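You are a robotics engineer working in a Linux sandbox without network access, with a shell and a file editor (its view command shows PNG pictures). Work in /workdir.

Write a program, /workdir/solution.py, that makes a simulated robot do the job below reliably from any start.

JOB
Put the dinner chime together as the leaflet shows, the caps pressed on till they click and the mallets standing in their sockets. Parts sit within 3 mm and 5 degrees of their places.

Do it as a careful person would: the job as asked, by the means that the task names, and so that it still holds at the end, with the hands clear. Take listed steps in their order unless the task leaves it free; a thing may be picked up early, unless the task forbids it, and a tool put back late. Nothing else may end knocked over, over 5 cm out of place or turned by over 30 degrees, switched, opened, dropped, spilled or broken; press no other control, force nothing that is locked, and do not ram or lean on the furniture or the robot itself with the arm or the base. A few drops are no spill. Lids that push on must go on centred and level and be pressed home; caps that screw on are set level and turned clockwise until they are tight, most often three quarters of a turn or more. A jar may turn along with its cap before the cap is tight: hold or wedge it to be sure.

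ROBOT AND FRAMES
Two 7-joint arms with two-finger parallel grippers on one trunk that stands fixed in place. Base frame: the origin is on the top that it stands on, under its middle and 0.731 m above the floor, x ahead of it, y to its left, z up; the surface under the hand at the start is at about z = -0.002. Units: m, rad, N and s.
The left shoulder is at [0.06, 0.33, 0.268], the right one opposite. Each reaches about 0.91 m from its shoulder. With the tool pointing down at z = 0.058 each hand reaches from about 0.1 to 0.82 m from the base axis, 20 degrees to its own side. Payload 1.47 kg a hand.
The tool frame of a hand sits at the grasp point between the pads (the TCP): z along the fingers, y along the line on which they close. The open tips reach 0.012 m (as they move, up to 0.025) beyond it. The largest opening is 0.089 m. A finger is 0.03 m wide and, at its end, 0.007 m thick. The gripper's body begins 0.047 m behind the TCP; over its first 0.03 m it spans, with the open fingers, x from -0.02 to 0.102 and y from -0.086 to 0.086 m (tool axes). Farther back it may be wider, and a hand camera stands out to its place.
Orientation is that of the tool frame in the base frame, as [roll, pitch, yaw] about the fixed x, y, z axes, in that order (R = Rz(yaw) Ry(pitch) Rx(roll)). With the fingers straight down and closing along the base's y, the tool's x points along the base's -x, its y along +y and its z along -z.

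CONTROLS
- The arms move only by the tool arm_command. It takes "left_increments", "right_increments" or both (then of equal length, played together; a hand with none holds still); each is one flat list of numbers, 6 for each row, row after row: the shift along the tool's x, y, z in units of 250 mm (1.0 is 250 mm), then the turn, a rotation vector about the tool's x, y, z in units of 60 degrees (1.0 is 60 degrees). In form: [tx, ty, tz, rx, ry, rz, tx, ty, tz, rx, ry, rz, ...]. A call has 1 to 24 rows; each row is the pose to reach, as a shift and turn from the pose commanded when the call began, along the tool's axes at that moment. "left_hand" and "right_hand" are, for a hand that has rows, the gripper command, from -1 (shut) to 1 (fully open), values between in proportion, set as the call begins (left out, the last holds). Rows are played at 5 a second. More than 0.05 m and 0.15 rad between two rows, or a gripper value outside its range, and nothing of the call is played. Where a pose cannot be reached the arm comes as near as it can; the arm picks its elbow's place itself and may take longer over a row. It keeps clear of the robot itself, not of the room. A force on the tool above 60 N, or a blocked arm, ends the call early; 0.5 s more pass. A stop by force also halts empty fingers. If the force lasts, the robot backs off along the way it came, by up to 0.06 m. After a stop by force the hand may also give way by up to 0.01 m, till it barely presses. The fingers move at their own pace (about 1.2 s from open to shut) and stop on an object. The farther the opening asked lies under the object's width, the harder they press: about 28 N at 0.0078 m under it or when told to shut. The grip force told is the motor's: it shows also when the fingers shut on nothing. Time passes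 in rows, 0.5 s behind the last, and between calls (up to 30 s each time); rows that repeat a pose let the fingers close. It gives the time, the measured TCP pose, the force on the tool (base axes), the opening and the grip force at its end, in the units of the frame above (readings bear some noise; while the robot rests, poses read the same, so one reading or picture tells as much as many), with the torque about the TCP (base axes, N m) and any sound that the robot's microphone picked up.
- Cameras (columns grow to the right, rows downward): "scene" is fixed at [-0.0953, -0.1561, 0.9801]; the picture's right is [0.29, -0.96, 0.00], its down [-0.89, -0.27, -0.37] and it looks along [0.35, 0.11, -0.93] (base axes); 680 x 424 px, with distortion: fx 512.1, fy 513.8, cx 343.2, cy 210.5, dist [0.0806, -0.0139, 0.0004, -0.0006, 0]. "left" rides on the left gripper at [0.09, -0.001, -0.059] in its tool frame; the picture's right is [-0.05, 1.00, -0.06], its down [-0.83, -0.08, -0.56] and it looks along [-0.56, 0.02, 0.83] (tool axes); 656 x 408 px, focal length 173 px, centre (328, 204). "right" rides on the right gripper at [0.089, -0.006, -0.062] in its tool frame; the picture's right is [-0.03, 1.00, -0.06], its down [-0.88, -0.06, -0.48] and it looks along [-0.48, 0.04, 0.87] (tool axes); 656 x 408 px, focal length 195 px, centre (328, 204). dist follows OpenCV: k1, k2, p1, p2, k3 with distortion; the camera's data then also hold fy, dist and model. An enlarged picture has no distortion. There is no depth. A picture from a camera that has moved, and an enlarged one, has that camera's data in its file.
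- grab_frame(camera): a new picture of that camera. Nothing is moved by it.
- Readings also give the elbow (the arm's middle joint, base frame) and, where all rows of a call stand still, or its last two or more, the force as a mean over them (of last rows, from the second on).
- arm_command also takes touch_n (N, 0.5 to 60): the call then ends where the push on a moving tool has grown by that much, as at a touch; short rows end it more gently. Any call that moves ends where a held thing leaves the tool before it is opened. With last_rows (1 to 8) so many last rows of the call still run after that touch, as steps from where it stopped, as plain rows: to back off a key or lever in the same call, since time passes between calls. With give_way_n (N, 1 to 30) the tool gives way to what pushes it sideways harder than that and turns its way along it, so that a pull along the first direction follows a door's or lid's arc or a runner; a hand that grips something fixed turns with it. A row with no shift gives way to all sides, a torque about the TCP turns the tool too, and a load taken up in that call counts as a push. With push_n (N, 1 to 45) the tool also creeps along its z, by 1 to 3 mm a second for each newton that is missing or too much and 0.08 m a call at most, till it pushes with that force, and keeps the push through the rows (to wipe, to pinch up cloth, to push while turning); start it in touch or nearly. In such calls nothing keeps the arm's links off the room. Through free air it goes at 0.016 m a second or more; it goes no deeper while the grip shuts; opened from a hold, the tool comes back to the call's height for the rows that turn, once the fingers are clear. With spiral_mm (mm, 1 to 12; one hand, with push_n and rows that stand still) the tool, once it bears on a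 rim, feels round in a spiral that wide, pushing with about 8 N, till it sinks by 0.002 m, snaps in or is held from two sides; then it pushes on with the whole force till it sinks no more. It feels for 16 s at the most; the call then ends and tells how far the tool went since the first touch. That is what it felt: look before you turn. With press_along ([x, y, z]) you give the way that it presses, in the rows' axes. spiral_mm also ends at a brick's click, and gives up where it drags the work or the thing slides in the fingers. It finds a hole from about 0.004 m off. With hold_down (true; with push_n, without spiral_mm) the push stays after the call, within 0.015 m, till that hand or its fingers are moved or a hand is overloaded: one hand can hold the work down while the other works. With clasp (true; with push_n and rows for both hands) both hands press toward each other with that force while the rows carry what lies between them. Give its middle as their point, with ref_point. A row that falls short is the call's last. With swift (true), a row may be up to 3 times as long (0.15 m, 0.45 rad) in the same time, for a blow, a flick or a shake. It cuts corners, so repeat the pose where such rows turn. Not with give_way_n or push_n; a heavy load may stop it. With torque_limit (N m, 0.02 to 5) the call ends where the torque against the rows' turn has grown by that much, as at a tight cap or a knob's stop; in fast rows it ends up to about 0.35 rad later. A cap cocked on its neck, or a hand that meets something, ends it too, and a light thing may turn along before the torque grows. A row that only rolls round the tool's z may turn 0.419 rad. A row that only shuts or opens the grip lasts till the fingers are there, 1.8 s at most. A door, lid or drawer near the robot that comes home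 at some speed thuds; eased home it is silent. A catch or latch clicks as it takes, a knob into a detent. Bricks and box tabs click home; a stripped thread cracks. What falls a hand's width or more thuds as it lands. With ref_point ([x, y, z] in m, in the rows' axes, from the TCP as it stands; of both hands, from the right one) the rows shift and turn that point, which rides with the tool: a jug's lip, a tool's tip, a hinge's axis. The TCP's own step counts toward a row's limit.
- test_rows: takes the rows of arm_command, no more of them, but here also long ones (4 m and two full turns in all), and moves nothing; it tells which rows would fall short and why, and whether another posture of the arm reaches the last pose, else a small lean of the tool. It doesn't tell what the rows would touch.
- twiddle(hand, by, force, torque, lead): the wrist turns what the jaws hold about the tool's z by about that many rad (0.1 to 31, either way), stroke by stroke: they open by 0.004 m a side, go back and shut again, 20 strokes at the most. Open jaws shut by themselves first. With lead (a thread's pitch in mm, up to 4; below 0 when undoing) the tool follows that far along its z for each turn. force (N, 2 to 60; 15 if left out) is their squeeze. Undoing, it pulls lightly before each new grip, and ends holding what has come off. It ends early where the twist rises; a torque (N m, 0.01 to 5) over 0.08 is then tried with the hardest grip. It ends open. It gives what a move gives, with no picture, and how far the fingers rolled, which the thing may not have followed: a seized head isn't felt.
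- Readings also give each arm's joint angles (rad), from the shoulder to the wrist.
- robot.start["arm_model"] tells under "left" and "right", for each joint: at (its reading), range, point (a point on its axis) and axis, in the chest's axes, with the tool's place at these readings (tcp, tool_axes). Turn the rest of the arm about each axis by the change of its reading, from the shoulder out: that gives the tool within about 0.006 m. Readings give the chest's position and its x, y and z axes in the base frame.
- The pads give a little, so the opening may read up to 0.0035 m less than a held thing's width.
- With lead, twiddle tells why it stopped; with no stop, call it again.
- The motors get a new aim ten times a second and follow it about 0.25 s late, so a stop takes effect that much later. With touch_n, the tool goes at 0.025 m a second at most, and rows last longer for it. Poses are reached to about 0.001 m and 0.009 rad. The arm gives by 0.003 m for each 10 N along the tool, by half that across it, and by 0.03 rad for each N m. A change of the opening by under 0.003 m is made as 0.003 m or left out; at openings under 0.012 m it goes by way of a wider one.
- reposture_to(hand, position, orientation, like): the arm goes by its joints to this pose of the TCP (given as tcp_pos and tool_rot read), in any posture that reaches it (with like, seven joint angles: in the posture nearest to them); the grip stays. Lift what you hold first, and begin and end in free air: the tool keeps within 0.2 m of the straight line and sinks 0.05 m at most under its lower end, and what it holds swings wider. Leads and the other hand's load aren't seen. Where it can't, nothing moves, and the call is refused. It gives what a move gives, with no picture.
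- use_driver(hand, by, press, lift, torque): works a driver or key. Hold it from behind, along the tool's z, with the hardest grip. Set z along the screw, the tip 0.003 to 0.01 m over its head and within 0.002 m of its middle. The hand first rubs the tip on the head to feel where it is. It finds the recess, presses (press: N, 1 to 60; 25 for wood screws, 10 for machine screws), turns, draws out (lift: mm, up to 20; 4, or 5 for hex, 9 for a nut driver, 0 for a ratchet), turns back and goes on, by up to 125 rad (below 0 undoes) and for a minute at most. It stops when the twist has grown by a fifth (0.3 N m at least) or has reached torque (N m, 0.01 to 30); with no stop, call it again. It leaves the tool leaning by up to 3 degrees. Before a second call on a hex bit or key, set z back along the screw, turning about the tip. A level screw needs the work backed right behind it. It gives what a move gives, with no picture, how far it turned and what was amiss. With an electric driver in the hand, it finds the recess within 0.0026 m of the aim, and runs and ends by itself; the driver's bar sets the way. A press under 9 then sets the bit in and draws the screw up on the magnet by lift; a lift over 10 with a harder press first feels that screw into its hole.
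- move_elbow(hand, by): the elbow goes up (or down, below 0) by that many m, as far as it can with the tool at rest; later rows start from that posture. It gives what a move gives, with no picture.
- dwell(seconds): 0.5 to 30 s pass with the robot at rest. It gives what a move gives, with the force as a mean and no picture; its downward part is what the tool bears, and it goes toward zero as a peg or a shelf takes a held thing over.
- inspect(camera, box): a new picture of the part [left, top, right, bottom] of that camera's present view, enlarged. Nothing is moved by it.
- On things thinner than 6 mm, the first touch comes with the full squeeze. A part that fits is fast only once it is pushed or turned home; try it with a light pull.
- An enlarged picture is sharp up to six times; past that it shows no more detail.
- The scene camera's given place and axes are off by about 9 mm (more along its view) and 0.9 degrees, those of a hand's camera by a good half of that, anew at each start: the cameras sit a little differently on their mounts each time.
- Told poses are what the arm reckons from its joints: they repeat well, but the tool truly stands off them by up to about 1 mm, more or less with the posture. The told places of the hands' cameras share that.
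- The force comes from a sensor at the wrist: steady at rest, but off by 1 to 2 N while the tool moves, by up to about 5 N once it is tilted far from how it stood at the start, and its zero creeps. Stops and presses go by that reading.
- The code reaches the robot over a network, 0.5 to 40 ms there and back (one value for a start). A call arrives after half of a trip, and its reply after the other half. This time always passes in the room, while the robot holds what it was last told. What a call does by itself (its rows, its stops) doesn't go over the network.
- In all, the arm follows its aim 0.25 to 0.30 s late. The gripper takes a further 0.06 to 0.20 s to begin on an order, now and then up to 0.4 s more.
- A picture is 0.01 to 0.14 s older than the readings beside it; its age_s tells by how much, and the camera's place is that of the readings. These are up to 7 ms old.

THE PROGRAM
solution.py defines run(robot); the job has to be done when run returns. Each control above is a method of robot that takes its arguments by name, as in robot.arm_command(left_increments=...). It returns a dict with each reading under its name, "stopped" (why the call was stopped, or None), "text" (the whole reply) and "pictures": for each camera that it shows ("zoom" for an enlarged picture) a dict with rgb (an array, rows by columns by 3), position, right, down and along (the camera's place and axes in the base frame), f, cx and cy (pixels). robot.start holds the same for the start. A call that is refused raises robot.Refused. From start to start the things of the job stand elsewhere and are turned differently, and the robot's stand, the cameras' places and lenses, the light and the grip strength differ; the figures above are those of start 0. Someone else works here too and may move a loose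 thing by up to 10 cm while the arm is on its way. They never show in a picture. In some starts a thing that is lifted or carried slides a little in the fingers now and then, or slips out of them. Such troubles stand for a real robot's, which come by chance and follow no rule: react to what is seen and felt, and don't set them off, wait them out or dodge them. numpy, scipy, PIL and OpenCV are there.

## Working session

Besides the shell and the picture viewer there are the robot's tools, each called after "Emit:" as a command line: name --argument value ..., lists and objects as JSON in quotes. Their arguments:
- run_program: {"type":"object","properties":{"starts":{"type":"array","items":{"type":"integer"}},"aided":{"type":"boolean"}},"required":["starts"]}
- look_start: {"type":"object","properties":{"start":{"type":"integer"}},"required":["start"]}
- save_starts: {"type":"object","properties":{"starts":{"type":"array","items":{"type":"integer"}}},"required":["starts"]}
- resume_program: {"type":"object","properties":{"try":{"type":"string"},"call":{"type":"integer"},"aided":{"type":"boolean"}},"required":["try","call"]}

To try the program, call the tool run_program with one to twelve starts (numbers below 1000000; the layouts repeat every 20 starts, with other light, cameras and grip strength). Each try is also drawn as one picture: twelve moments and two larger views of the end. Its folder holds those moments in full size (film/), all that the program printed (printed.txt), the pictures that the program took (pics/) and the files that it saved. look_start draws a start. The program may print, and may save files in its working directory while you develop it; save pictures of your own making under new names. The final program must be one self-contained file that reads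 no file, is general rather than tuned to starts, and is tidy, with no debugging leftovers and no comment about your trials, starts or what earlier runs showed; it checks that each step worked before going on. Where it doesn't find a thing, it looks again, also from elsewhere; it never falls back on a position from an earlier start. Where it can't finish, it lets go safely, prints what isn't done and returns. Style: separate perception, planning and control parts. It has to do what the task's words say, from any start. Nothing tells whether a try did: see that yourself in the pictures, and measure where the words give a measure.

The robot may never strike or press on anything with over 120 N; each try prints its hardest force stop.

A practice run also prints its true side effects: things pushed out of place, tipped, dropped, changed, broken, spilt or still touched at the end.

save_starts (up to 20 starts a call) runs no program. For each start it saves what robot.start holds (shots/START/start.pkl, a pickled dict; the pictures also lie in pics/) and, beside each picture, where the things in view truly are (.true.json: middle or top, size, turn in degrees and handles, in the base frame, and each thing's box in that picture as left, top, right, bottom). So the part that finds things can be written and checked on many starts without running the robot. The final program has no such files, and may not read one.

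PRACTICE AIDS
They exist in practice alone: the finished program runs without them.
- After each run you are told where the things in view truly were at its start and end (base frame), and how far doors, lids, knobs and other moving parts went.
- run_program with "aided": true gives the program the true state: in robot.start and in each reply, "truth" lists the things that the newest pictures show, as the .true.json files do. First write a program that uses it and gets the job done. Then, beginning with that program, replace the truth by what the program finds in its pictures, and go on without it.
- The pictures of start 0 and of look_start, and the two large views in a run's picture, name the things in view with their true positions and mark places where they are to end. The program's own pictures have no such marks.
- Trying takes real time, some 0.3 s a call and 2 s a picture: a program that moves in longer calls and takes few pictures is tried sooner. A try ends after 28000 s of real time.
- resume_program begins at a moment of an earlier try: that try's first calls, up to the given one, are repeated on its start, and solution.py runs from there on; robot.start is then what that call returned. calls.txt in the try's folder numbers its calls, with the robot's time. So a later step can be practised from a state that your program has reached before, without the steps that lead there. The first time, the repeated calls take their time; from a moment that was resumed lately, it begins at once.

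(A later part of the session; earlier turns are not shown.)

```bash
cd /workdir/dev && cat src/00_head.py && sed -n 1,420p src/10_perception.py
```

```text
"""Puts the dinner chime together: four tone bars, four caps and two mallets.

The file has four parts: the shapes of the kit and the hand, perception (pictures
to poses), planning (poses to tool paths) and control (moves, checks, retries).
Units are m, rad and N; places are in the base frame unless said otherwise.
"""
from copy import copy
from dataclasses import dataclass, replace
from functools import cache
from itertools import combinations, permutations, product

import cv2
import numpy as np
from scipy.ndimage import gaussian_filter1d
from scipy.sparse.csgraph import connected_components
from scipy.spatial import cKDTree
from scipy.spatial.transform import Rotation

MM = 0.001
DEG = np.pi / 180
EX, EY, UP = np.eye(3)


# =============================================================================
# Shapes
# =============================================================================

def unit(v):
    return v / np.maximum(np.linalg.norm(v, axis=-1, keepdims=True), 1e-12)


def turn(vector):
    """The rotation matrix of a rotation vector."""
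    return Rotation.from_rotvec(vector).as_matrix()


def turn_of(matrix):
    """The rotation vector of a rotation matrix."""
    return Rotation.from_matrix(matrix).as_rotvec()


def swing(a, b):
    """The least rotation that takes the unit vector a to b."""
    axis = np.cross(a, b)
    if np.linalg.norm(axis) < 1e-9:
        axis = np.cross(a, EX if abs(a[0]) < 0.9 else EY)
    return turn(unit(axis) * np.arccos(np.clip(a @ b, -1, 1)))


def bearing(v):
    """The angle of a vector about the vertical."""
    return np.arctan2(v[..., 1], v[..., 0])


def wrapped(angle):
    return (angle + np.pi) % (2 * np.pi) - np.pi


def distance(a, b):
    return np.linalg.norm(a - b, axis=-1)


def lattice(low, high, step):
    """Points all over the faces of a block."""
    lines = [np.linspace(a, b, int(np.ceil((b - a) / step)) + 1) for a, b in zip(low, high)]
    points = np.stack(np.meshgrid(*lines), axis=-1).reshape(-1, 3)
    return points[((points == low) | (points == high)).any(1)]


def compass(n):
    """n level unit vectors, evenly spread."""
    angles = np.arange(n) * 2 * np.pi / n
    return np.column_stack([np.cos(angles), np.sin(angles), np.zeros(n)])


@dataclass(frozen=True, eq=False)
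class Pose:
    p: np.ndarray
    R: np.ndarray

    def outer(self, points):
        """Points of this frame, told in the frame that it stands in."""
        return self.p + np.asarray(points) @ self.R.T

    def inner(self, points):
        return (np.asarray(points) - self.p) @ self.R

    def carrying(self, other):
        """A pose or part of this frame, told in the frame that it stands in."""
        return replace(other, p=self.outer(other.p), R=self.R @ other.R)

    def seeing(self, other):
        return replace(other, p=self.inner(other.p), R=self.R.T @ other.R)

    def shifted(self, by):
        return replace(self, p=self.p + by)


@dataclass(frozen=True, eq=False)
class Part(Pose):
    """A part of the kit. Its drawing is stretched by `wide` in x and y, by `tall` in z."""
    kind: str = ''
    wide: float = 1.0
    tall: float = 1.0
    match: float = 0.0

    @property
    def stretch(self):
        return np.array([self.wide, self.wide, self.tall]) * MM

    def at(self, drawing_points):
        """Where points of the part's drawing are."""
        return self.outer(np.asarray(drawing_points) * self.stretch)

    @property
    def mark(self):
        """The point by which the part is spotted: a bar's spot, a cap's middle, a mallet's head."""
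        return self.at((0, 0, HEAD_Z if self.kind == 'mallet' else 0))

    @property
    def girth(self):
        """Its width where the fingers take it."""
        return {'cap': 2 * CAP[0][1], 'mallet': 2 * SHAFT[-1][1]}.get(self.kind, BAR_WIDTH) * self.wide * MM

    @property
    def skin(self):
        return self.at(drawing_skin(self.kind))

    def overturned(self):
        """A bar or cap that fills the same space with its other face up."""
        return replace(self, p=self.at((0, 0, -BAR_THICK * (self.kind != 'cap'))), R=self.R * (1, -1, -1))


# The drawings are in mm. Box: origin in the middle of its top, y toward the tall pins.
BOX_HALF = (118, 85)
BOX_HEIGHT = 44
FELT_TOP, SHORT_PIN_TOP, TALL_PIN_TOP = 6, 15, 25
SOCKETS = ((100, 60, 2), (100, -20, 2))
# Bars, in the leaflet's order: origin in the middle of the spotted face, x along them.
# Their holes fit only the pair of pins that stands at their slot's x.
BAR_LENGTH = {'red': 190, 'yellow': 168, 'green': 150, 'blue': 134}
SLOT_X = {'red': -90, 'yellow': -38, 'green': 14, 'blue': 66}
HOLE_X = {colour: 0.276 * length for colour, length in BAR_LENGTH.items()}
BAR_WIDTH, BAR_THICK = 30, 8
# Turned parts, as (z, radius). Cap: origin in its middle, open toward -z.
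# Mallet: origin at the end of its shaft.
CAP = ((-7.5, 8), (5, 8), (7.5, 6))
SHAFT = ((0, 2.8), (1.5, 4), (136, 4))
HEAD = ((136, 5.8), (140, 11.8), (152, 12), (157, 10.5), (160, 5.7))
HEAD_Z = 148


@dataclass(frozen=True)
class Seat:
    """Where a part's origin ends in the box's drawing, and how far above that it first meets the box."""
    name: str
    kind: str
    place: tuple
    entry: float

    def part(self, box, spin=0.0):
        return Part(box.at(self.place), box.R @ turn(UP * (np.pi / 2 + spin)), self.kind, box.wide, box.tall)


BAR_SEATS = [Seat(f'the {colour} bar', colour, (x, 0, FELT_TOP + BAR_THICK), TALL_PIN_TOP - FELT_TOP)
             for colour, x in SLOT_X.items()]
CAP_SEATS = [Seat(f'the cap of the {colour} bar', 'cap', (x, HOLE_X[colour], 23.6), 9)
             for colour, x in SLOT_X.items()]
MALLET_SEATS = [Seat(f'the {which} mallet', 'mallet', (x, y, z - 32), 32)
                for which, (x, y, z) in zip(('first', 'second'), SOCKETS)]
SEATS = BAR_SEATS + CAP_SEATS + MALLET_SEATS


@cache
def drawing_skin(kind):
    """Points close together all over a part's drawing; of the box, over what faces up."""
    def block(low, high):
        return lattice(low, high, 1.2)

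    def turned(profile):
        z, radius = np.transpose([(profile[0][0], 0), *profile, (profile[-1][0], 0)])
        way = np.append(0, np.cumsum(np.hypot(np.diff(z), np.diff(radius))))
        return np.concatenate([compass(48) * np.interp(s, way, radius) + UP * np.interp(s, way, z)
                               for s in np.arange(0, way[-1], 1.2)])

    if kind == 'box':
        x, y = np.add(BOX_HALF, 4)
        pins = [turned(((FELT_TOP, 10), (FELT_TOP, 2.5), (top, 2.5))) + (SLOT_X[colour], sign * HOLE_X[colour], 0)
                for colour, (sign, top) in product(SLOT_X, ((-1, SHORT_PIN_TOP), (1, TALL_PIN_TOP)))]
        return np.concatenate([block((-x, -y, 0), (x, y, 0))] + pins)
    if kind in BAR_LENGTH:
        x, y = BAR_LENGTH[kind] / 2, BAR_WIDTH / 2
        return block((-x, -y, -BAR_THICK), (x, y, 0))
    return turned(CAP if kind == 'cap' else SHAFT + HEAD)


MAX_OPENING = 0.089
PAD_HALF = 0.015
# Behind the fingers, in the tool frame: the camera, its stalk, the motor and the wrist.
WRIST_BLOCKS = np.array([((0.075, -0.026, -0.095), (0.120, 0.022, -0.050)),
                         ((0.020, -0.015, -0.150), (0.115, 0.015, -0.090)),
                         ((-0.038, -0.053, -0.150), (0.038, 0.053, -0.080)),
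                         ((-0.050, -0.050, -0.290), (0.050, 0.050, -0.150))])


def finger_reach(width):
    """How far the finger tips stand beyond the TCP at this opening."""
    return np.sqrt(0.055 ** 2 - (width / 2 - 0.009) ** 2) - 0.030


def hand_blocks(width):
    """The hand as blocks (low corner, high corner) in the tool frame, finger ends first."""
    tip, gap = finger_reach(width), width / 2
    finger = [((-0.015, gap, tip - 0.038), (0.015, gap + 0.007, tip)),
              ((-0.007, gap + 0.005, tip - 0.052), (0.007, gap + 0.014, tip - 0.007)),
              ((-0.015, gap, -0.047), (0.015, gap + 0.018, tip - 0.038)),
              ((-0.015, gap, -0.062), (0.015, gap + 0.046, tip - 0.056))]
    blocks = []
    for low, high in finger:
        blocks += [(low, high), ((low[0], -high[1], low[2]), (high[0], -low[1], high[2]))]
    return np.array(blocks + [((-0.021, -0.053, -0.080), (0.021, 0.053, -0.047))])


# =============================================================================
# Perception: cameras
# =============================================================================

WORK_AREA = ((0.0, -0.66), (0.66, 0.66))


def camera_pose(picture):
    u, _, vt = np.linalg.svd(np.column_stack([picture[k] for k in ('right', 'down', 'along')]))
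    return Pose(np.array(picture['position'], float), u @ vt)


class Camera:
    """A hand's camera: its mount as told, the error of that, and its white balance."""

    def __init__(self, picture, tool):
        self.told_mount = tool.seeing(camera_pose(picture))
        self.f = picture['f']
        self.size = np.array(picture['rgb'].shape[1::-1])
        self.error = np.zeros(6)
        self.white = np.ones(3, np.float32)

    def corrected(self, told):
        return told.carrying(Pose(self.error[:3], turn(self.error[3:])))

    @property
    def mount(self):
        return self.corrected(self.told_mount)

    def window(self, tool, points):
        """The box of the picture that holds these points, for enlarging."""
        q = self.mount.inner(tool.inner(points))
        uv = np.clip(self.size / 2 + self.f * q[:, :2] / np.maximum(q[:, 2:], 0.01), 0, self.size)
        share = np.clip((np.ptp(uv, axis=0) / self.size).max(), 1 / 6, 1)
        half = share * self.size / 2
        middle = np.clip((uv.min(0) + uv.max(0)) / 2, half, self.size - half)
        return [int(round(x)) for x in np.r_[middle - half, middle + half]]

    def balance(self, view):
        """Takes the commonest tint of the work top for white."""
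        colours, seen = view.sample(view.rgb.astype(np.float32), level_grid(*WORK_AREA, 0, 0.005))
        colours = colours[seen] + 1
        colours = colours[(colours.min(1) > np.median(colours.min(1))) & (colours.max(1) < 250)]
        if len(colours) > 100:
            self.white = np.median(colours / colours.mean(1, keepdims=True), axis=0)


def tint(name, colours):
    """How strongly these colours show the named material; higher is more so."""
    r, g, b = np.moveaxis(colours, -1, 0)
    total = r + g + b + 25
    if name == 'dark':
        return -0.2 * np.log(colours.max(-1) + 12) - 0.6 * np.ptp(colours, axis=-1) / total
    if name == 'grey':
        return -np.ptp(colours, axis=-1) / total
    return {'red': lambda: r - np.maximum(g, b), 'yellow': lambda: np.minimum(r, g) - b,
            'green': lambda: g - np.maximum(r, b), 'blue': lambda: b - np.maximum(r, g)}[name]() / total


class View:
    """A picture of a hand's camera, with what is needed to measure in it."""

    def __init__(self, picture, camera, tool, width):
        self.rgb, self.camera, self.tool, self.width = picture['rgb'], camera, tool, width
        self.told = camera_pose(picture)
        self.f = picture['f']
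        self.centre = np.array([picture['cx'], picture['cy']]) - 0.5
        self.refresh()

    def refresh(self):
        """Takes over the camera's present calibration."""
        self.eye = self.camera.corrected(self.told)
        self.image = cv2.GaussianBlur(self.rgb.astype(np.float32), (0, 0), 0.7) / self.camera.white
        self.open = np.ones(self.rgb.shape[:2], np.uint8)
        for low, high in hand_blocks(self.width):
            self.cover(self.tool.outer(list(product(*zip(low - 0.7 * MM, high + 0.7 * MM)))))

    def cover(self, points):
        """Marks as hidden what lies behind the convex hull of these points."""
        points = points[self.eye.inner(points)[:, 2] > 0.005]
        if len(points) > 2:
            cv2.fillConvexPoly(self.open, cv2.convexHull(self.project(points).round().astype(np.int32)), 0)

    def without(self, parts):
        """This view, with what lies behind these parts marked as hidden."""
        view = copy(self)
        view.open = self.open.copy()
        for part in parts:
            for piece in np.array_split(part.skin[::5], 4 if part.kind == 'mallet' else 1):
                view.cover(piece + 1 * MM * unit(piece - piece.mean(0)))
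        return view

    def project(self, points):
        q = self.eye.inner(points)
        return self.centre + self.f * q[..., :2] / np.maximum(q[..., 2:], 1e-3)

    def pixels_per_metre(self, point):
        return self.f / max(self.eye.inner(point)[2], 0.03)

    def shows_detail(self, point):
        return self.pixels_per_metre(point) > 3 / MM

    def shows(self, points):
        """Which of these points are in plain sight."""
        u, v = self.project(points).round().astype(int).T
        inside = (u >= 0) & (u < self.open.shape[1]) & (v >= 0) & (v < self.open.shape[0])
        inside[inside] = self.open[v[inside], u[inside]] > 0
        return inside

    def read(self, image, uv):
        """The image's values at a grid of pixels, and whether these are in plain sight."""
        uv = np.clip(uv, -1e4, 1e4).astype(np.float32)
        return (cv2.remap(image, uv, None, cv2.INTER_LINEAR, borderMode=cv2.BORDER_REPLICATE),
                cv2.remap(self.open, uv, None, cv2.INTER_NEAREST) > 0)

    def sample(self, image, points):
        return self.read(image, self.project(points))

    def tint_at(self, name, points):
        """The named tint at a grid of points; NaN where they are hidden."""
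        colours, seen = self.sample(self.image, points)
        return np.where(seen, tint(name, colours), np.nan)

    def tinted(self, name, centre, radius, least):
        """Whether most of a level ring shows at least so much of the named tint."""
        return np.mean(self.tint_at(name, centre + radius * compass(12)[None]) > least) > 0.7


def level_grid(low, high, z, step):
    x, y = np.meshgrid(np.arange(low[0], high[0], step), np.arange(low[1], high[1], step))
    return np.stack([x, y, np.full_like(x, z)], axis=-1)


# =============================================================================
# Perception: fitting a part's outline to the edges in pictures
# =============================================================================
# An outline is a list of strokes: (drawing points, points just ahead of them on
# the stroke, a point inside, the tints of which one is stronger inside, if any is known).

def circle_stroke(centre, radius, tints, n=32):
    rim = compass(n) * radius
    return centre + rim, centre + rim @ turn(0.02 * UP).T, np.array(centre, float), tints


def face_strokes(part, view, half, tints, z=0):
    """The edges of a part's face at the height z behind which its sides are hidden."""
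    eye = part.inner(view.eye.p) / part.stretch
    strokes = []
    for axis, sign in product((0, 1), (1, -1)):
        if half[axis] - sign * eye[axis] > (0.15 if part.kind == 'box' else 0.02) * abs(eye[2]):
            along = np.eye(3)[1 - axis]
            span = np.linspace(-0.9, 0.9, max(8, int(half[1 - axis] / 4))) * half[1 - axis]
            points = sign * half[axis] * np.eye(3)[axis] + span[:, None] * along + z * UP
            strokes.append((points, points + 0.2 * along, z * UP, tints))
    return strokes


def turned_points(profile, n=48):
    return np.concatenate([compass(n) * radius + z * UP for z, radius in profile])


def silhouette_stroke(part, view, profile, tints, n):
    """The silhouette of a convex turned shape."""
    points = turned_points(profile)
    uv = view.project(part.at(points))
    hull = cv2.convexHull(uv.astype(np.float32), returnPoints=False).ravel()
    hull = np.append(hull, hull[0])
    way = np.append(0, np.cumsum(np.linalg.norm(np.diff(points[hull], axis=0), axis=1) ** 0.8))
    marks = np.arange(n) / n * way[-1]
    here, ahead = (np.column_stack([np.interp(m, way, c) for c in points[hull].T])
                   for m in (marks, marks + 0.05))
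    return here, ahead, points.mean(0), tints


def box_strokes(box, view, covered):
    strokes = [circle_stroke(socket, 10, ['yellow']) for socket in SOCKETS]
    strokes += [circle_stroke((x, 0, 0), 10.8, ['grey']) for c, x in SLOT_X.items() if c not in covered]
    eye = box.inner(view.eye.p) / box.stretch
    for points, ahead, inside, tints in face_strokes(box, view, BOX_HALF, ['red']):
        free = np.ones(len(points), bool)
        for colour, z in product(covered, (FELT_TOP, FELT_TOP + BAR_THICK)):
            x, y, _ = (points + (eye - points) * z / eye[2]).T
            free &= (abs(x - SLOT_X[colour]) > BAR_WIDTH / 2 + 3) | (abs(y) > BAR_LENGTH[colour] / 2 + 4)
        if free.any():
            strokes.append((points[free], ahead[free], inside, tints))
    return strokes


def outline(part, view, covered=()):
    """A part's strokes in this view, the one by which it is spotted first.

    `covered` names the box's slots that bear a bar.
    """
    from_above = part.inner(view.eye.p)[2] > 0
    if part.kind == 'box':
        return box_strokes(part, view, covered)
    if part.kind == 'cap':
        z, radius = CAP[-1 if from_above else 0]
        end_face = [circle_stroke((0, 0, z), radius, [], 24)] * int(view.shows_detail(part.p))
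        return [silhouette_stroke(part, view, CAP, ['dark', 'grey'], 80)] + end_face
    if part.kind == 'mallet':
        points, ahead, inside, tints = silhouette_stroke(part, view, SHAFT, ['yellow'], 140)
        rays = unit(part.at(points) - view.eye.p)
        free = np.linalg.norm(np.cross(rays, part.mark - view.eye.p), axis=1) > 0.016
        shaft = [(points[free], ahead[free], inside, tints)] * int(free.any())
        return [silhouette_stroke(part, view, HEAD, ['red'], 60)] + shaft
    z = 0 if from_above else -BAR_THICK
    return ([circle_stroke((0, 0, 0), 9, [])] * int(from_above)
            + [circle_stroke((sign * HOLE_X[part.kind], 0, z), 3.3, [], 24) for sign in (1, -1)]
            + face_strokes(part, view, (BAR_LENGTH[part.kind] / 2, BAR_WIDTH / 2), [], z))


def fitting_step(tints, inner, outer):
    """From 0 to 1, how well a step between these colours suits a stroke with these tints."""
    if not tints:
        return 1
    return np.clip(np.max([tint(name, inner) - tint(name, outer) for name in tints], axis=0) / 0.04, 0, 1)


def aligned(part, views, shifts=((0, 0, 0),), turns=((0, 0, 0),), pivot=None, strokes=None):
    """The part after that one of these shifts, and of these turns about a pivot, which puts
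    most of its outline (or of so many of its strokes) on edges. Its `match` tells how much."""
    pivot = part.mark if pivot is None else pivot
    shifts, turns = np.asarray(shifts), turn(turns)
    scores = []
    for view in views:
        score, count = 0, 0
        apart = max(1.2, 0.9 * MM * view.pixels_per_metre(pivot))
        for points, ahead, inside, tints in outline(part, view)[:strokes]:
            here, onward, middle = (view.project((part.at(np.atleast_2d(some)) - pivot) @ turns.transpose(0, 2, 1)
                                                 + pivot + shifts[:, None, None]) for some in (points, ahead, inside))
            uv, normal = (a.reshape(-1, len(points), 2) for a in (here, outward(here, onward, middle)))
            (inner, seen), (outer, _) = (view.read(view.image, uv + k * apart * normal) for k in (-1, 1))
            contrast = distance(inner, outer) / (np.linalg.norm(inner + outer, axis=-1) / 2 + 20)
            score += (np.tanh(contrast / 0.15) * fitting_step(tints, inner, outer) * seen).sum(1)
            count += len(points)
        scores.append(score / count)
    best = np.sum(scores, axis=0).argmax()
    move = Pose(pivot + shifts[best // len(turns)], turns[best % len(turns)])
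    return replace(move.carrying(part.shifted(-pivot)), match=float(np.sort(scores, axis=0)[-2:, best][0]))


def outward(uv, ahead, inside):
    """A stroke's outward normals in the picture."""
    normal = unit(ahead - uv)[..., ::-1] * (1, -1)
    return np.where(np.sum(normal * (uv - inside), axis=-1, keepdims=True) < 0, -normal, normal)


def trace_edges(part, view, strokes, reach):
    """Seeks an edge within `reach` across each point of the strokes.

    Gives, for the points in plain sight, the drawing points, the edges' pixels, the
    outward normals in the picture and whether an edge was found.
    """
    span = max(2.5, reach * view.pixels_per_metre(part.mark))
    offsets = np.arange(-np.ceil(span) - 3, np.ceil(span) + 3.1, 0.5)
    traced = []
    for points, ahead, inside, tints in strokes:
        uv, onward, middle = (view.project(part.at(some)) for some in (points, ahead, inside))
        along, normal = unit(onward - uv), outward(uv, onward, middle)
        grid = uv[:, None] + normal[:, None] * offsets[:, None]
        colours = np.mean([view.read(view.image, grid + k * along[:, None])[0] for k in (-1, 0, 1)], axis=0)
        seen = view.read(view.image, grid)[1]
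        slope = np.linalg.norm(gaussian_filter1d(colours, 1.5, axis=1, order=1), axis=2)
        strength = slope / (np.linalg.norm(colours.mean(1), axis=1)[:, None] + 20)
        merit = strength * np.exp(-0.5 * (offsets / span) ** 2)
        merit *= fitting_step(tints, np.roll(colours, 5, axis=1), np.roll(colours, -5, axis=1))
        merit *= (strength >= np.roll(strength, 1, axis=1)) & (strength > np.roll(strength, -1, axis=1))
        merit *= (abs(offsets) <= span) & np.roll(seen, 4, axis=1) & np.roll(seen, -4, axis=1)
        rows, best = np.arange(len(uv)), np.clip(merit.argmax(1), 1, len(offsets) - 2)
        before, peak, after = (strength[rows, best + k] for k in (-1, 0, 1))
        offset = offsets[best] + 0.25 * (after - before) / np.maximum(2 * peak - before - after, 1e-9)
        found = merit[rows, best] > 0.006
        plain = seen[:, abs(offsets) <= 2].all(1)
        edge = uv + normal * np.where(found, offset, 0)[:, None]
        traced.append((points[plain], edge[plain], normal[plain], found[plain]))
    return [np.concatenate(column) for column in zip(*traced)]


def fit(part, views, doubt, reaches=(3 * MM, 1.5 * MM, 0.8 * MM), covered=(), frame=None,
        cameras=(), hints=None, spare=0):
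    """Moves a part till its outline lies on the edges in the views.

    `doubt` tells how far off it may be: three shifts and three turns in `frame` (the base's
    axes at its origin, if none is given), then its two stretches. Each view may be off a
    little by itself. The errors of `cameras` are fitted too. `hints` tell where each view
    shows the part to begin with. The result's `match` is the share of the outline in sight
    that lies on an edge, in all but the `spare` worst views.
    """
    frame = frame or Pose(part.p, np.eye(3))
    local = frame.seeing(part)
    spread = list(doubt) + ([4 * MM] * 3 + [0.6 * DEG] * 3) * len(cameras)
    n = len(spread)
    for view in views:
        scale = view.pixels_per_metre(part.mark) * MM
        spread += [0.25 * scale, 0.25 * scale, max(0.4, 0.1 * scale)]
    spread = np.maximum(spread, 1e-7)
    x = np.concatenate([np.zeros(8), *(camera.error for camera in cameras), np.zeros(3 * len(views))])

    def posed(x):
        for camera, error in zip(cameras, x[8:n].reshape(-1, 6)):
            camera.error = error.copy()
        for view in views if cameras else ():
            view.eye = view.camera.corrected(view.told)
        moved = frame.carrying(Pose(x[:3], turn(x[3:6])).carrying(local))
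        return replace(moved, wide=part.wide + x[6], tall=part.tall + x[7])

    def misses(x):
        now = posed(x)
        return np.concatenate([np.sum((view.project(now.at(points)) + own[:2] - edge) * normal, axis=1) + own[2]
                               for view, (points, edge, normal, _), own
                               in zip(views, traces, x[n:].reshape(-1, 3))])

    for k, reach in enumerate(reaches):
        guesses = hints if hints and k == 0 else [posed(x)] * len(views)
        traces = [trace_edges(guess, view, outline(guess, view, covered), reach)
                  for guess, view in zip(guesses, views)]
        found = np.concatenate([trace[3] for trace in traces])
        if found.sum() < 12:
            return replace(part, match=0.0)
        fine = np.concatenate([np.full(len(trace[3]), max(0.6, 0.15 * MM * view.pixels_per_metre(part.mark)))
                               for trace, view in zip(traces, views)])
        for _ in range(5):
            miss = misses(x)
            tolerance = np.maximum(fine, 1.5 * np.median(abs(miss[found])))
            weight = found / (1 + (miss / tolerance) ** 2) / fine ** 2
            slopes = np.column_stack([(misses(x + 0.01 * step) - miss) / 0.01 for step in np.diag(spread)])
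            normal_matrix = slopes.T @ (slopes * weight[:, None]) + np.eye(len(x))
            x = x - spread * np.linalg.solve(normal_matrix, slopes.T @ (weight * miss) + x / spread)
    hits = np.split(found & (abs(misses(x)) < 2 * fine), np.cumsum([len(trace[3]) for trace in traces[:-1]]))
    hits.sort(key=lambda some: some.sum() / (len(some) + 20))
    return replace(posed(x), match=float(np.mean([some.sum() / max(len(some), 30) for some in hits[spare:]])))


# =============================================================================
# Perception: finding the parts
# =============================================================================

NEAR_SHIFTS = level_grid((-8 * MM, -8 * MM), (8 * MM, 8 * MM), 0, 0.7 * MM).reshape(-1, 3)


def round_things(view, name, z, inner, outer, least, area=WORK_AREA, gaps=1):
    """Places at height z where a tint is stronger at the radius `inner` than at `outer`,
    all round but for `gaps` of twelve directions; the clearest come first."""
    step = 1.25 * MM
    grid = level_grid(*area, z, step)
    colours, seen = view.sample(view.image, grid)
    level = tint(name, cv2.GaussianBlur(colours, (0, 0), 0.9))

    def ring(image, radius):
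        return np.array([np.roll(image, np.round(-d[1::-1] * radius / step).astype(int), (0, 1))
                         for d in compass(12)])

    contrast = np.where(ring(seen, outer), ring(level, inner) - ring(level, outer), -1).astype(np.float32)
    worst = np.partition(contrast, gaps, axis=0)[gaps]
    score = cv2.GaussianBlur(np.maximum(worst, 0) * seen, (0, 0), 1.2)
    rows, columns = np.nonzero((score == cv2.dilate(score, np.ones((11, 11)))) & (score > least))
    order = np.argsort(-score[rows, columns])[:14]
    return grid[rows[order], columns[order]]


def find_box(view, like=None, covered=()):
    """The chime box, known by its two brass sockets and its row of sound holes or bars."""
    z = like.p[2] if like else BOX_HEIGHT * MM - 0.004
    rings = round_things(view, 'yellow', z + 2 * MM, 7.5 * MM, 14 * MM, 0.02, gaps=2)
    span = np.subtract(*SOCKETS)
    wood = np.array([[(x, y, 0) for x in (-64, -12, 40, 104) for y in (-74, -48, 20)]])
    best = None
    for a, b in permutations(rings, 2):
        wide = np.linalg.norm(a - b) / (np.linalg.norm(span) * MM)
        if not 0.8 < wide < 1.3:
            continue
        box = Part(np.zeros(3), turn(UP * (bearing(a - b) - np.pi / 2)), 'box', wide, like.tall if like else 1.0)
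        box = box.shifted(a - box.at(SOCKETS[0]))
        if np.mean(view.tint_at('red', box.at(wood)) > 0.03) < 0.5:
            continue
        doubt = (0.01, 0.01, 1 * MM, 0, 0, 0.1, 0.002 if like else 0.1, 0)
        box = fit(replace(box, wide=(like or box).wide), [view], doubt, (5 * MM, 3 * MM, 1.5 * MM), covered,
                  hints=[box])
        if box.match > (best.match if best else 0.5):
            best = box
    return best


def calibrated(cameras, views):
    """Fits these cameras' errors to views of the empty box, and gives the box; None if the views disagree."""
    hints = {view: box for view in views if (box := find_box(view))}
    if any(sum(view.camera is camera for view in hints) < 3 for camera in cameras):
        return None
    doubt = (0.02, 0.02, 0.02, 0, 0, 0.1, 0.1, 0)
    box = max(hints.values(), key=lambda box: box.match)
    box = fit(box, list(hints), doubt, (2 * MM, 2 * MM), cameras=cameras, hints=list(hints.values()))
    for view in views:
        view.refresh()
    box = fit(box, views, doubt, (4 * MM, 2 * MM, 1 * MM, 1 * MM), cameras=cameras)
    return box if box.match > 0.8 else None


def deepened(part, pivot, view, views, kit):
    """A part that one view shows, moved along the line of sight to where the others show it too."""
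    ray = (pivot - view.eye.p) / (pivot - view.eye.p)[2]
    rises = kit.p[2] + np.arange(-BOX_HEIGHT + 4, 50) * MM * kit.tall - pivot[2]
    return aligned(part, views, rises[:, None] * ray, pivot=pivot, strokes=1)


def bar_at(colour, place, by_hole, view, views, kit):
    """The bar whose spot, or one of whose holes, a view seems to show at this place."""
    if not (view.tinted('grey', place, (7 if by_hole else 12) * MM, -0.09)
            and (by_hole or view.tinted(colour, place, 4 * MM, 0.02))):
        return None
    bar = Part(place, np.eye(3), colour, kit.wide, kit.tall)
    bar, anchor = (bar.overturned(), (HOLE_X[colour], 0, -BAR_THICK)) if by_hole else (bar, (0, 0, 0))
    bar = deepened(bar.shifted(place - bar.at(anchor)), place, view, views, kit)
    if bar.match < 0.4:
        return None
    angles = list(product(np.arange(0, 360 if by_hole else 180, 1.5), np.arange(-30, 31, 6)))
    bar = aligned(bar, views, turns=Rotation.from_euler('ZY', angles, True).as_rotvec(), pivot=bar.at(anchor))
    bar = aligned(bar, views, turns=np.arange(-36, 37, 6)[:, None] * DEG * bar.R[:, 0], pivot=bar.at(anchor))
    bar = measured(bar, views)
    if by_hole and any(other.tinted(colour, bar.overturned().p, 4 * MM, 0.05) for other in views):
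```

```bash
cd /workdir/dev && sed -n 420,540p src/10_perception.py && cat src/20_obstacles.py
```

```text
    if by_hole and any(other.tinted(colour, bar.overturned().p, 4 * MM, 0.05) for other in views):
        return bar.overturned()
    return bar


def mallet_at(place, view, views, kit):
    """The mallet whose red head a view seems to show at this place, on a pale wooden shaft."""
    ways = compass(360)
    shafts = place + ways[:, None] * np.linspace(20, HEAD_Z - 20, 40)[:, None] * MM * kit.tall
    aside = np.cross(UP, ways)[:, None] * 8 * MM
    ridge = view.tint_at('yellow', shafts) - np.maximum(view.tint_at('yellow', shafts + aside),
                                                        view.tint_at('yellow', shafts - aside))
    score = gaussian_filter1d(np.clip(np.nan_to_num(ridge) / 0.06, 0, 1).mean(1), 1, mode='wrap')
    if score.max() < 0.3 or not view.tinted('red', place, 7 * MM, 0.08):
        return None
    mallet = Part(place, swing(UP, -ways[score.argmax()]), 'mallet', kit.wide, kit.tall)
    mallet = aligned(mallet.shifted(place - mallet.mark), [view], NEAR_SHIFTS / 2, strokes=1)
    mallet = deepened(mallet, mallet.mark, view, views, kit)
    if mallet.match < 0.4:
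        return None
    sight = unit(mallet.mark - view.eye.p)
    axes = np.array([sight, unit(np.cross(sight, mallet.R[:, 2]))])
    mallet = aligned(mallet, views, turns=list(product(np.arange(-2, 2.1, 0.5), range(-36, 37))) @ axes * DEG)
    mallet = measured(with_shaft_end(mallet, views), views)
    return mallet if sum(other.tinted('red', mallet.mark, 8 * MM, 0.08) for other in views) > 1 else None


def with_shaft_end(mallet, views):
    """The mallet, stretched from its head to where the wood of its shaft ends."""
    lengths = np.arange(0.12, 0.18, 0.5 * MM)
    wood = np.array([view.tint_at('yellow', (mallet.mark - lengths[:, None] * mallet.R[:, 2])[None])[0]
                     for view in views])
    fall = -np.nan_to_num(gaussian_filter1d(wood, 2.5, order=1)).sum(0)
    if fall.max() < 0.012:
        return mallet
    length = lengths[fall.argmax()]
    return replace(mallet, p=mallet.mark - length * mallet.R[:, 2], tall=length / (HEAD_Z * MM))


def cap_at(place, view, views, kit):
    """The black cap that a view seems to show at this place. Only close views tell which way up it is."""
    cap = aligned(Part(place, np.eye(3), 'cap', kit.wide, kit.tall), [view], NEAR_SHIFTS, strokes=1)
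    if cap.match < 0.4 or not view.tinted('grey', cap.p, 4 * MM, -0.08):
        return None
    cap = measured(deepened(cap, cap.p, view, views, kit), views)
    x, y, z = kit.inner(cap.p) / kit.stretch
    if cap.match < 0.25 or z < 4 - BOX_HEIGHT * (abs(x) > BOX_HALF[0] or abs(y) > BOX_HALF[1]):
        return None
    if not view.shows_detail(cap.p):
        return cap
    guesses = [cap.overturned().shifted(-2 * MM * UP)]
    if cap.match < 0.9:
        guesses += [replace(cap, R=swing(UP, way)) for way in compass(12)]
    return max([cap] + [measured(guess, views) for guess in guesses], key=lambda c: c.match + 0.02 * (c is cap))


def measured(part, views):
    """The whole pose of a loose part that is roughly known. Two views have to show it."""
    turns_and_stretches = {'mallet': (0.1, 0.1, 0, 0, 0.03), 'cap': (0.1, 0.1, 0, 0.005, 0.01)}
    doubt = (5 * MM,) * 3 + turns_and_stretches.get(part.kind, (0.1, 0.1, 0.1, 0.002, 0))
    if part.kind == 'cap' and not views[0].shows_detail(part.p):
        doubt = doubt[:3] + (0,) * 5
    return fit(part, views, doubt, (2.5 * MM, 1.5 * MM, 0.8 * MM), frame=Pose(part.mark, part.R),
               spare=len(views) - 2)


def find_parts(kind, views, kit, z, area, by_holes=False):
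    """The parts of a kind that lie in an area, about at the height z; the clearest come first."""
    parts = []
    for view in views:
        if kind == 'mallet':
            places = round_things(view, 'red', z, 6 * MM, 18 * MM * kit.wide, 0.03, area, gaps=3)
        elif kind == 'cap':
            places = round_things(view, 'dark', z, 4 * MM, 14 * MM * kit.wide, 0.035, area, gaps=3)
        elif by_holes:
            places = round_things(view, 'dark', z, 1 * MM, 6.5 * MM * kit.wide, 0.03, area, gaps=0)
        else:
            places = round_things(view, kind, z, 5 * MM, 12.5 * MM * kit.wide, 0.025, area)
        for place in places:
            sight = unit(place - view.eye.p)
            if any(np.linalg.norm(np.cross(sight, known.mark - place)) < 0.01 for known in parts):
                continue
            if kind in BAR_LENGTH:
                part = bar_at(kind, place, by_holes, view, views, kit)
            else:
                part = (cap_at if kind == 'cap' else mallet_at)(place, view, views, kit)
            if part and part.match > 0.78 and all(distance(part.mark, known.mark) > 0.012 for known in parts):
                parts.append(part)
            if parts and kind in BAR_LENGTH:
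                return parts
    return sorted(parts, key=lambda part: -part.match)


def held_part(part, view, pinch):
    """A part in the fingers. It may have slid between the pads, or turned about the frame `pinch`."""
    def refined(guess):
        return fit(guess, [view], (1.5 * MM, 0.4 * MM, 0.8 * MM, 0.4 * DEG, 3 * DEG, 0.4 * DEG, 0, 0),
                   (2 * MM, 1.2 * MM, 0.8 * MM), frame=pinch)

    unmoved = refined(part)
    if unmoved.match > 0.85:
        return unmoved
    shifts = list(product(np.arange(-18, 19, 1.5), [0], np.arange(-3, 10, 1.5))) @ pinch.R.T * MM
    turns = np.arange(-20, 21, 2)[:, None] * DEG * pinch.R[:, 1]
    moved = refined(aligned(part, [view], shifts, turns, pinch.p))
    return moved if moved.match > unmoved.match + 0.05 else unmoved


def sits(part, views):
    """Whether the views show a part in this pose."""
    if part.kind == 'mallet':
        seen = fit(part, views, (0, 0, 3 * MM, 2 * DEG, 2 * DEG, 0, 0, 0), (6 * MM, 3 * MM, 1 * MM), spare=1)
    else:
        seen = fit(part, views, (2 * MM, 2 * MM, 2 * MM, 1 * DEG, 1 * DEG, 1 * DEG, 0, 0), spare=1)
    return seen.match > 0.5 and distance(seen.p, part.p) < 3 * MM and seen.R[2, 2] > np.cos(5 * DEG)


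# =============================================================================
# Perception: what else stands about
# =============================================================================

def standing_things(views, table):
    """Points on the edges of whatever stands on the work top, where the views agree on them."""
    step = 4 * MM
    heights = table + np.arange(0, 0.34, 6 * MM)
    area = ((0.1, -0.75), (0.8, 0.7))
    shades = [cv2.GaussianBlur(np.log(view.image.mean(2) + 15), (0, 0), view.f / 300) for view in views]

    def mean(image):
        return cv2.blur(image, (7, 7))

    agreement = []
    for z in heights:
        grid = level_grid(*area, z, step)
        total, squares, count = 0, 0, 0
        for view, shade in zip(views, shades):
            flat, seen = view.sample(shade, grid)
            drop = view.eye.p[2] - z
            seen &= np.linalg.norm(grid[..., :2] - view.eye.p[:2], axis=-1) < 3.5 * drop
            seen = cv2.erode(seen.astype(np.uint8), np.ones((7, 7)))
            slope = np.dstack([cv2.Sobel(flat, cv2.CV_32F, *d) for d in ((1, 0), (0, 1))]) / 8
            slope *= (seen / np.sqrt(mean((slope ** 2).sum(2)) + 0.012 ** 2))[..., None]
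            total, squares, count = total + slope, squares + (slope ** 2).sum(2), count + seen.astype(np.float32)
        shared = ((total ** 2).sum(2) - squares) / np.maximum(count * (count - 1), 12)
        agreement.append(np.where(shared > 0.3, mean(shared), 0))
    agreement = np.array(agreement)
    layer, row, column = np.nonzero(agreement > 0.3)
    points = np.column_stack([grid[row, column, :2], heights[layer]])
    merit = agreement[layer, row, column]
    votes, chances = np.zeros((2, len(points)))
    for view in views:
        seen = view.shows(points)
        u, v = view.project(points[seen]).round().astype(int).T
        best = np.zeros(view.open.shape, np.float32)
        np.maximum.at(best, (v, u), merit[seen])
        chances += seen
        votes[seen] += merit[seen] > 0.9 * cv2.dilate(best, np.ones((5, 5)))[v, u]
    points = points[(votes >= 0.6 * chances) & (points[:, 2] > table + 0.03)]
    return points[cKDTree(points).query_ball_point(points, 0.02, return_length=True) >= 8]


def leaflet_sheet(points, table):
    """Points all over the leaflet: the leaning plane that holds most of the given points."""
    normals = np.array([turn(UP * heading) @ turn(EY * lean) @ -EX for heading, lean
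                        in product(np.arange(-30, 31, 2) * DEG, np.arange(16, 48, 2) * DEG)])
    tallies = np.array([gaussian_filter1d(np.histogram(points @ normal, 300, (-0.9, 0))[0] * 1.0, 1)
                        for normal in normals])
    best, shelf = np.unravel_index(tallies.argmax(), tallies.shape)
    normal, offset = normals[best], -0.9 + (shelf + 0.5) * 3 * MM
    across = unit(np.cross(UP, normal))
    upward = np.cross(normal, across)
    spots = np.sort(points[abs(points @ normal - offset) < 6 * MM] @ across)
    spots = max(np.split(spots, np.flatnonzero(np.diff(spots) > 0.03) + 1), key=len)
    if len(spots) < 100:
        return np.zeros((0, 3))
    foot = normal * offset + upward * (table - offset * normal[2]) / upward[2]
    sheet = level_grid((spots[0] - 0.02, 0), (spots[-1] + 0.02, 0.38), 0, 3 * MM).reshape(-1, 3)
    return Pose(foot, np.column_stack([across, upward, normal])).outer(sheet)


def clutter(views, table, box):
    """Points on the leaflet and on the other big things that stand round the work."""
    points = standing_things(views, table)
    points = points[(abs(box.inner(points) / box.stretch)[:, :2] > np.add(BOX_HALF, 25)).any(1)]
    low = points[(points[:, 2] > table + 0.045) & (points[:, 2] < table + 0.15)]
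    if len(low):
        tree = cKDTree(low)
        group = connected_components(tree.sparse_distance_matrix(tree, 0.012), directed=False)[1]
        low = low[np.bincount(group)[group] >= 120]
    return np.concatenate([leaflet_sheet(points, table), low])


def tray_woodwork(views, area, box, parts):
    """Points on the pale wooden rims and rails of the trays, and on the taller rests beside mallets."""
    def near(points, part, margin):
        return np.isfinite(cKDTree(part.skin[:, :2]).query(points[:, :2], distance_upper_bound=margin)[0])

    def layer(height):
        grid = level_grid(*area, box.at((0, 0, height - BOX_HEIGHT))[2], 1.4 * MM)
        pale = np.array([view.tint_at('yellow', grid) for view in views])
        return grid[((pale > 0.05).sum(0) >= 2) & ~(pale < 0.04).any(0)]

    rests = layer(20)
    wood = np.concatenate([layer(12.5)] + [rests[near(rests, part, 0.04)] for part in parts if part.kind == 'mallet'])
    for part in (box, *parts):
        wood = wood[~near(wood, part, {'box': 0.015, 'mallet': 4 * MM}.get(part.kind, 1 * MM))]
    return wood
```

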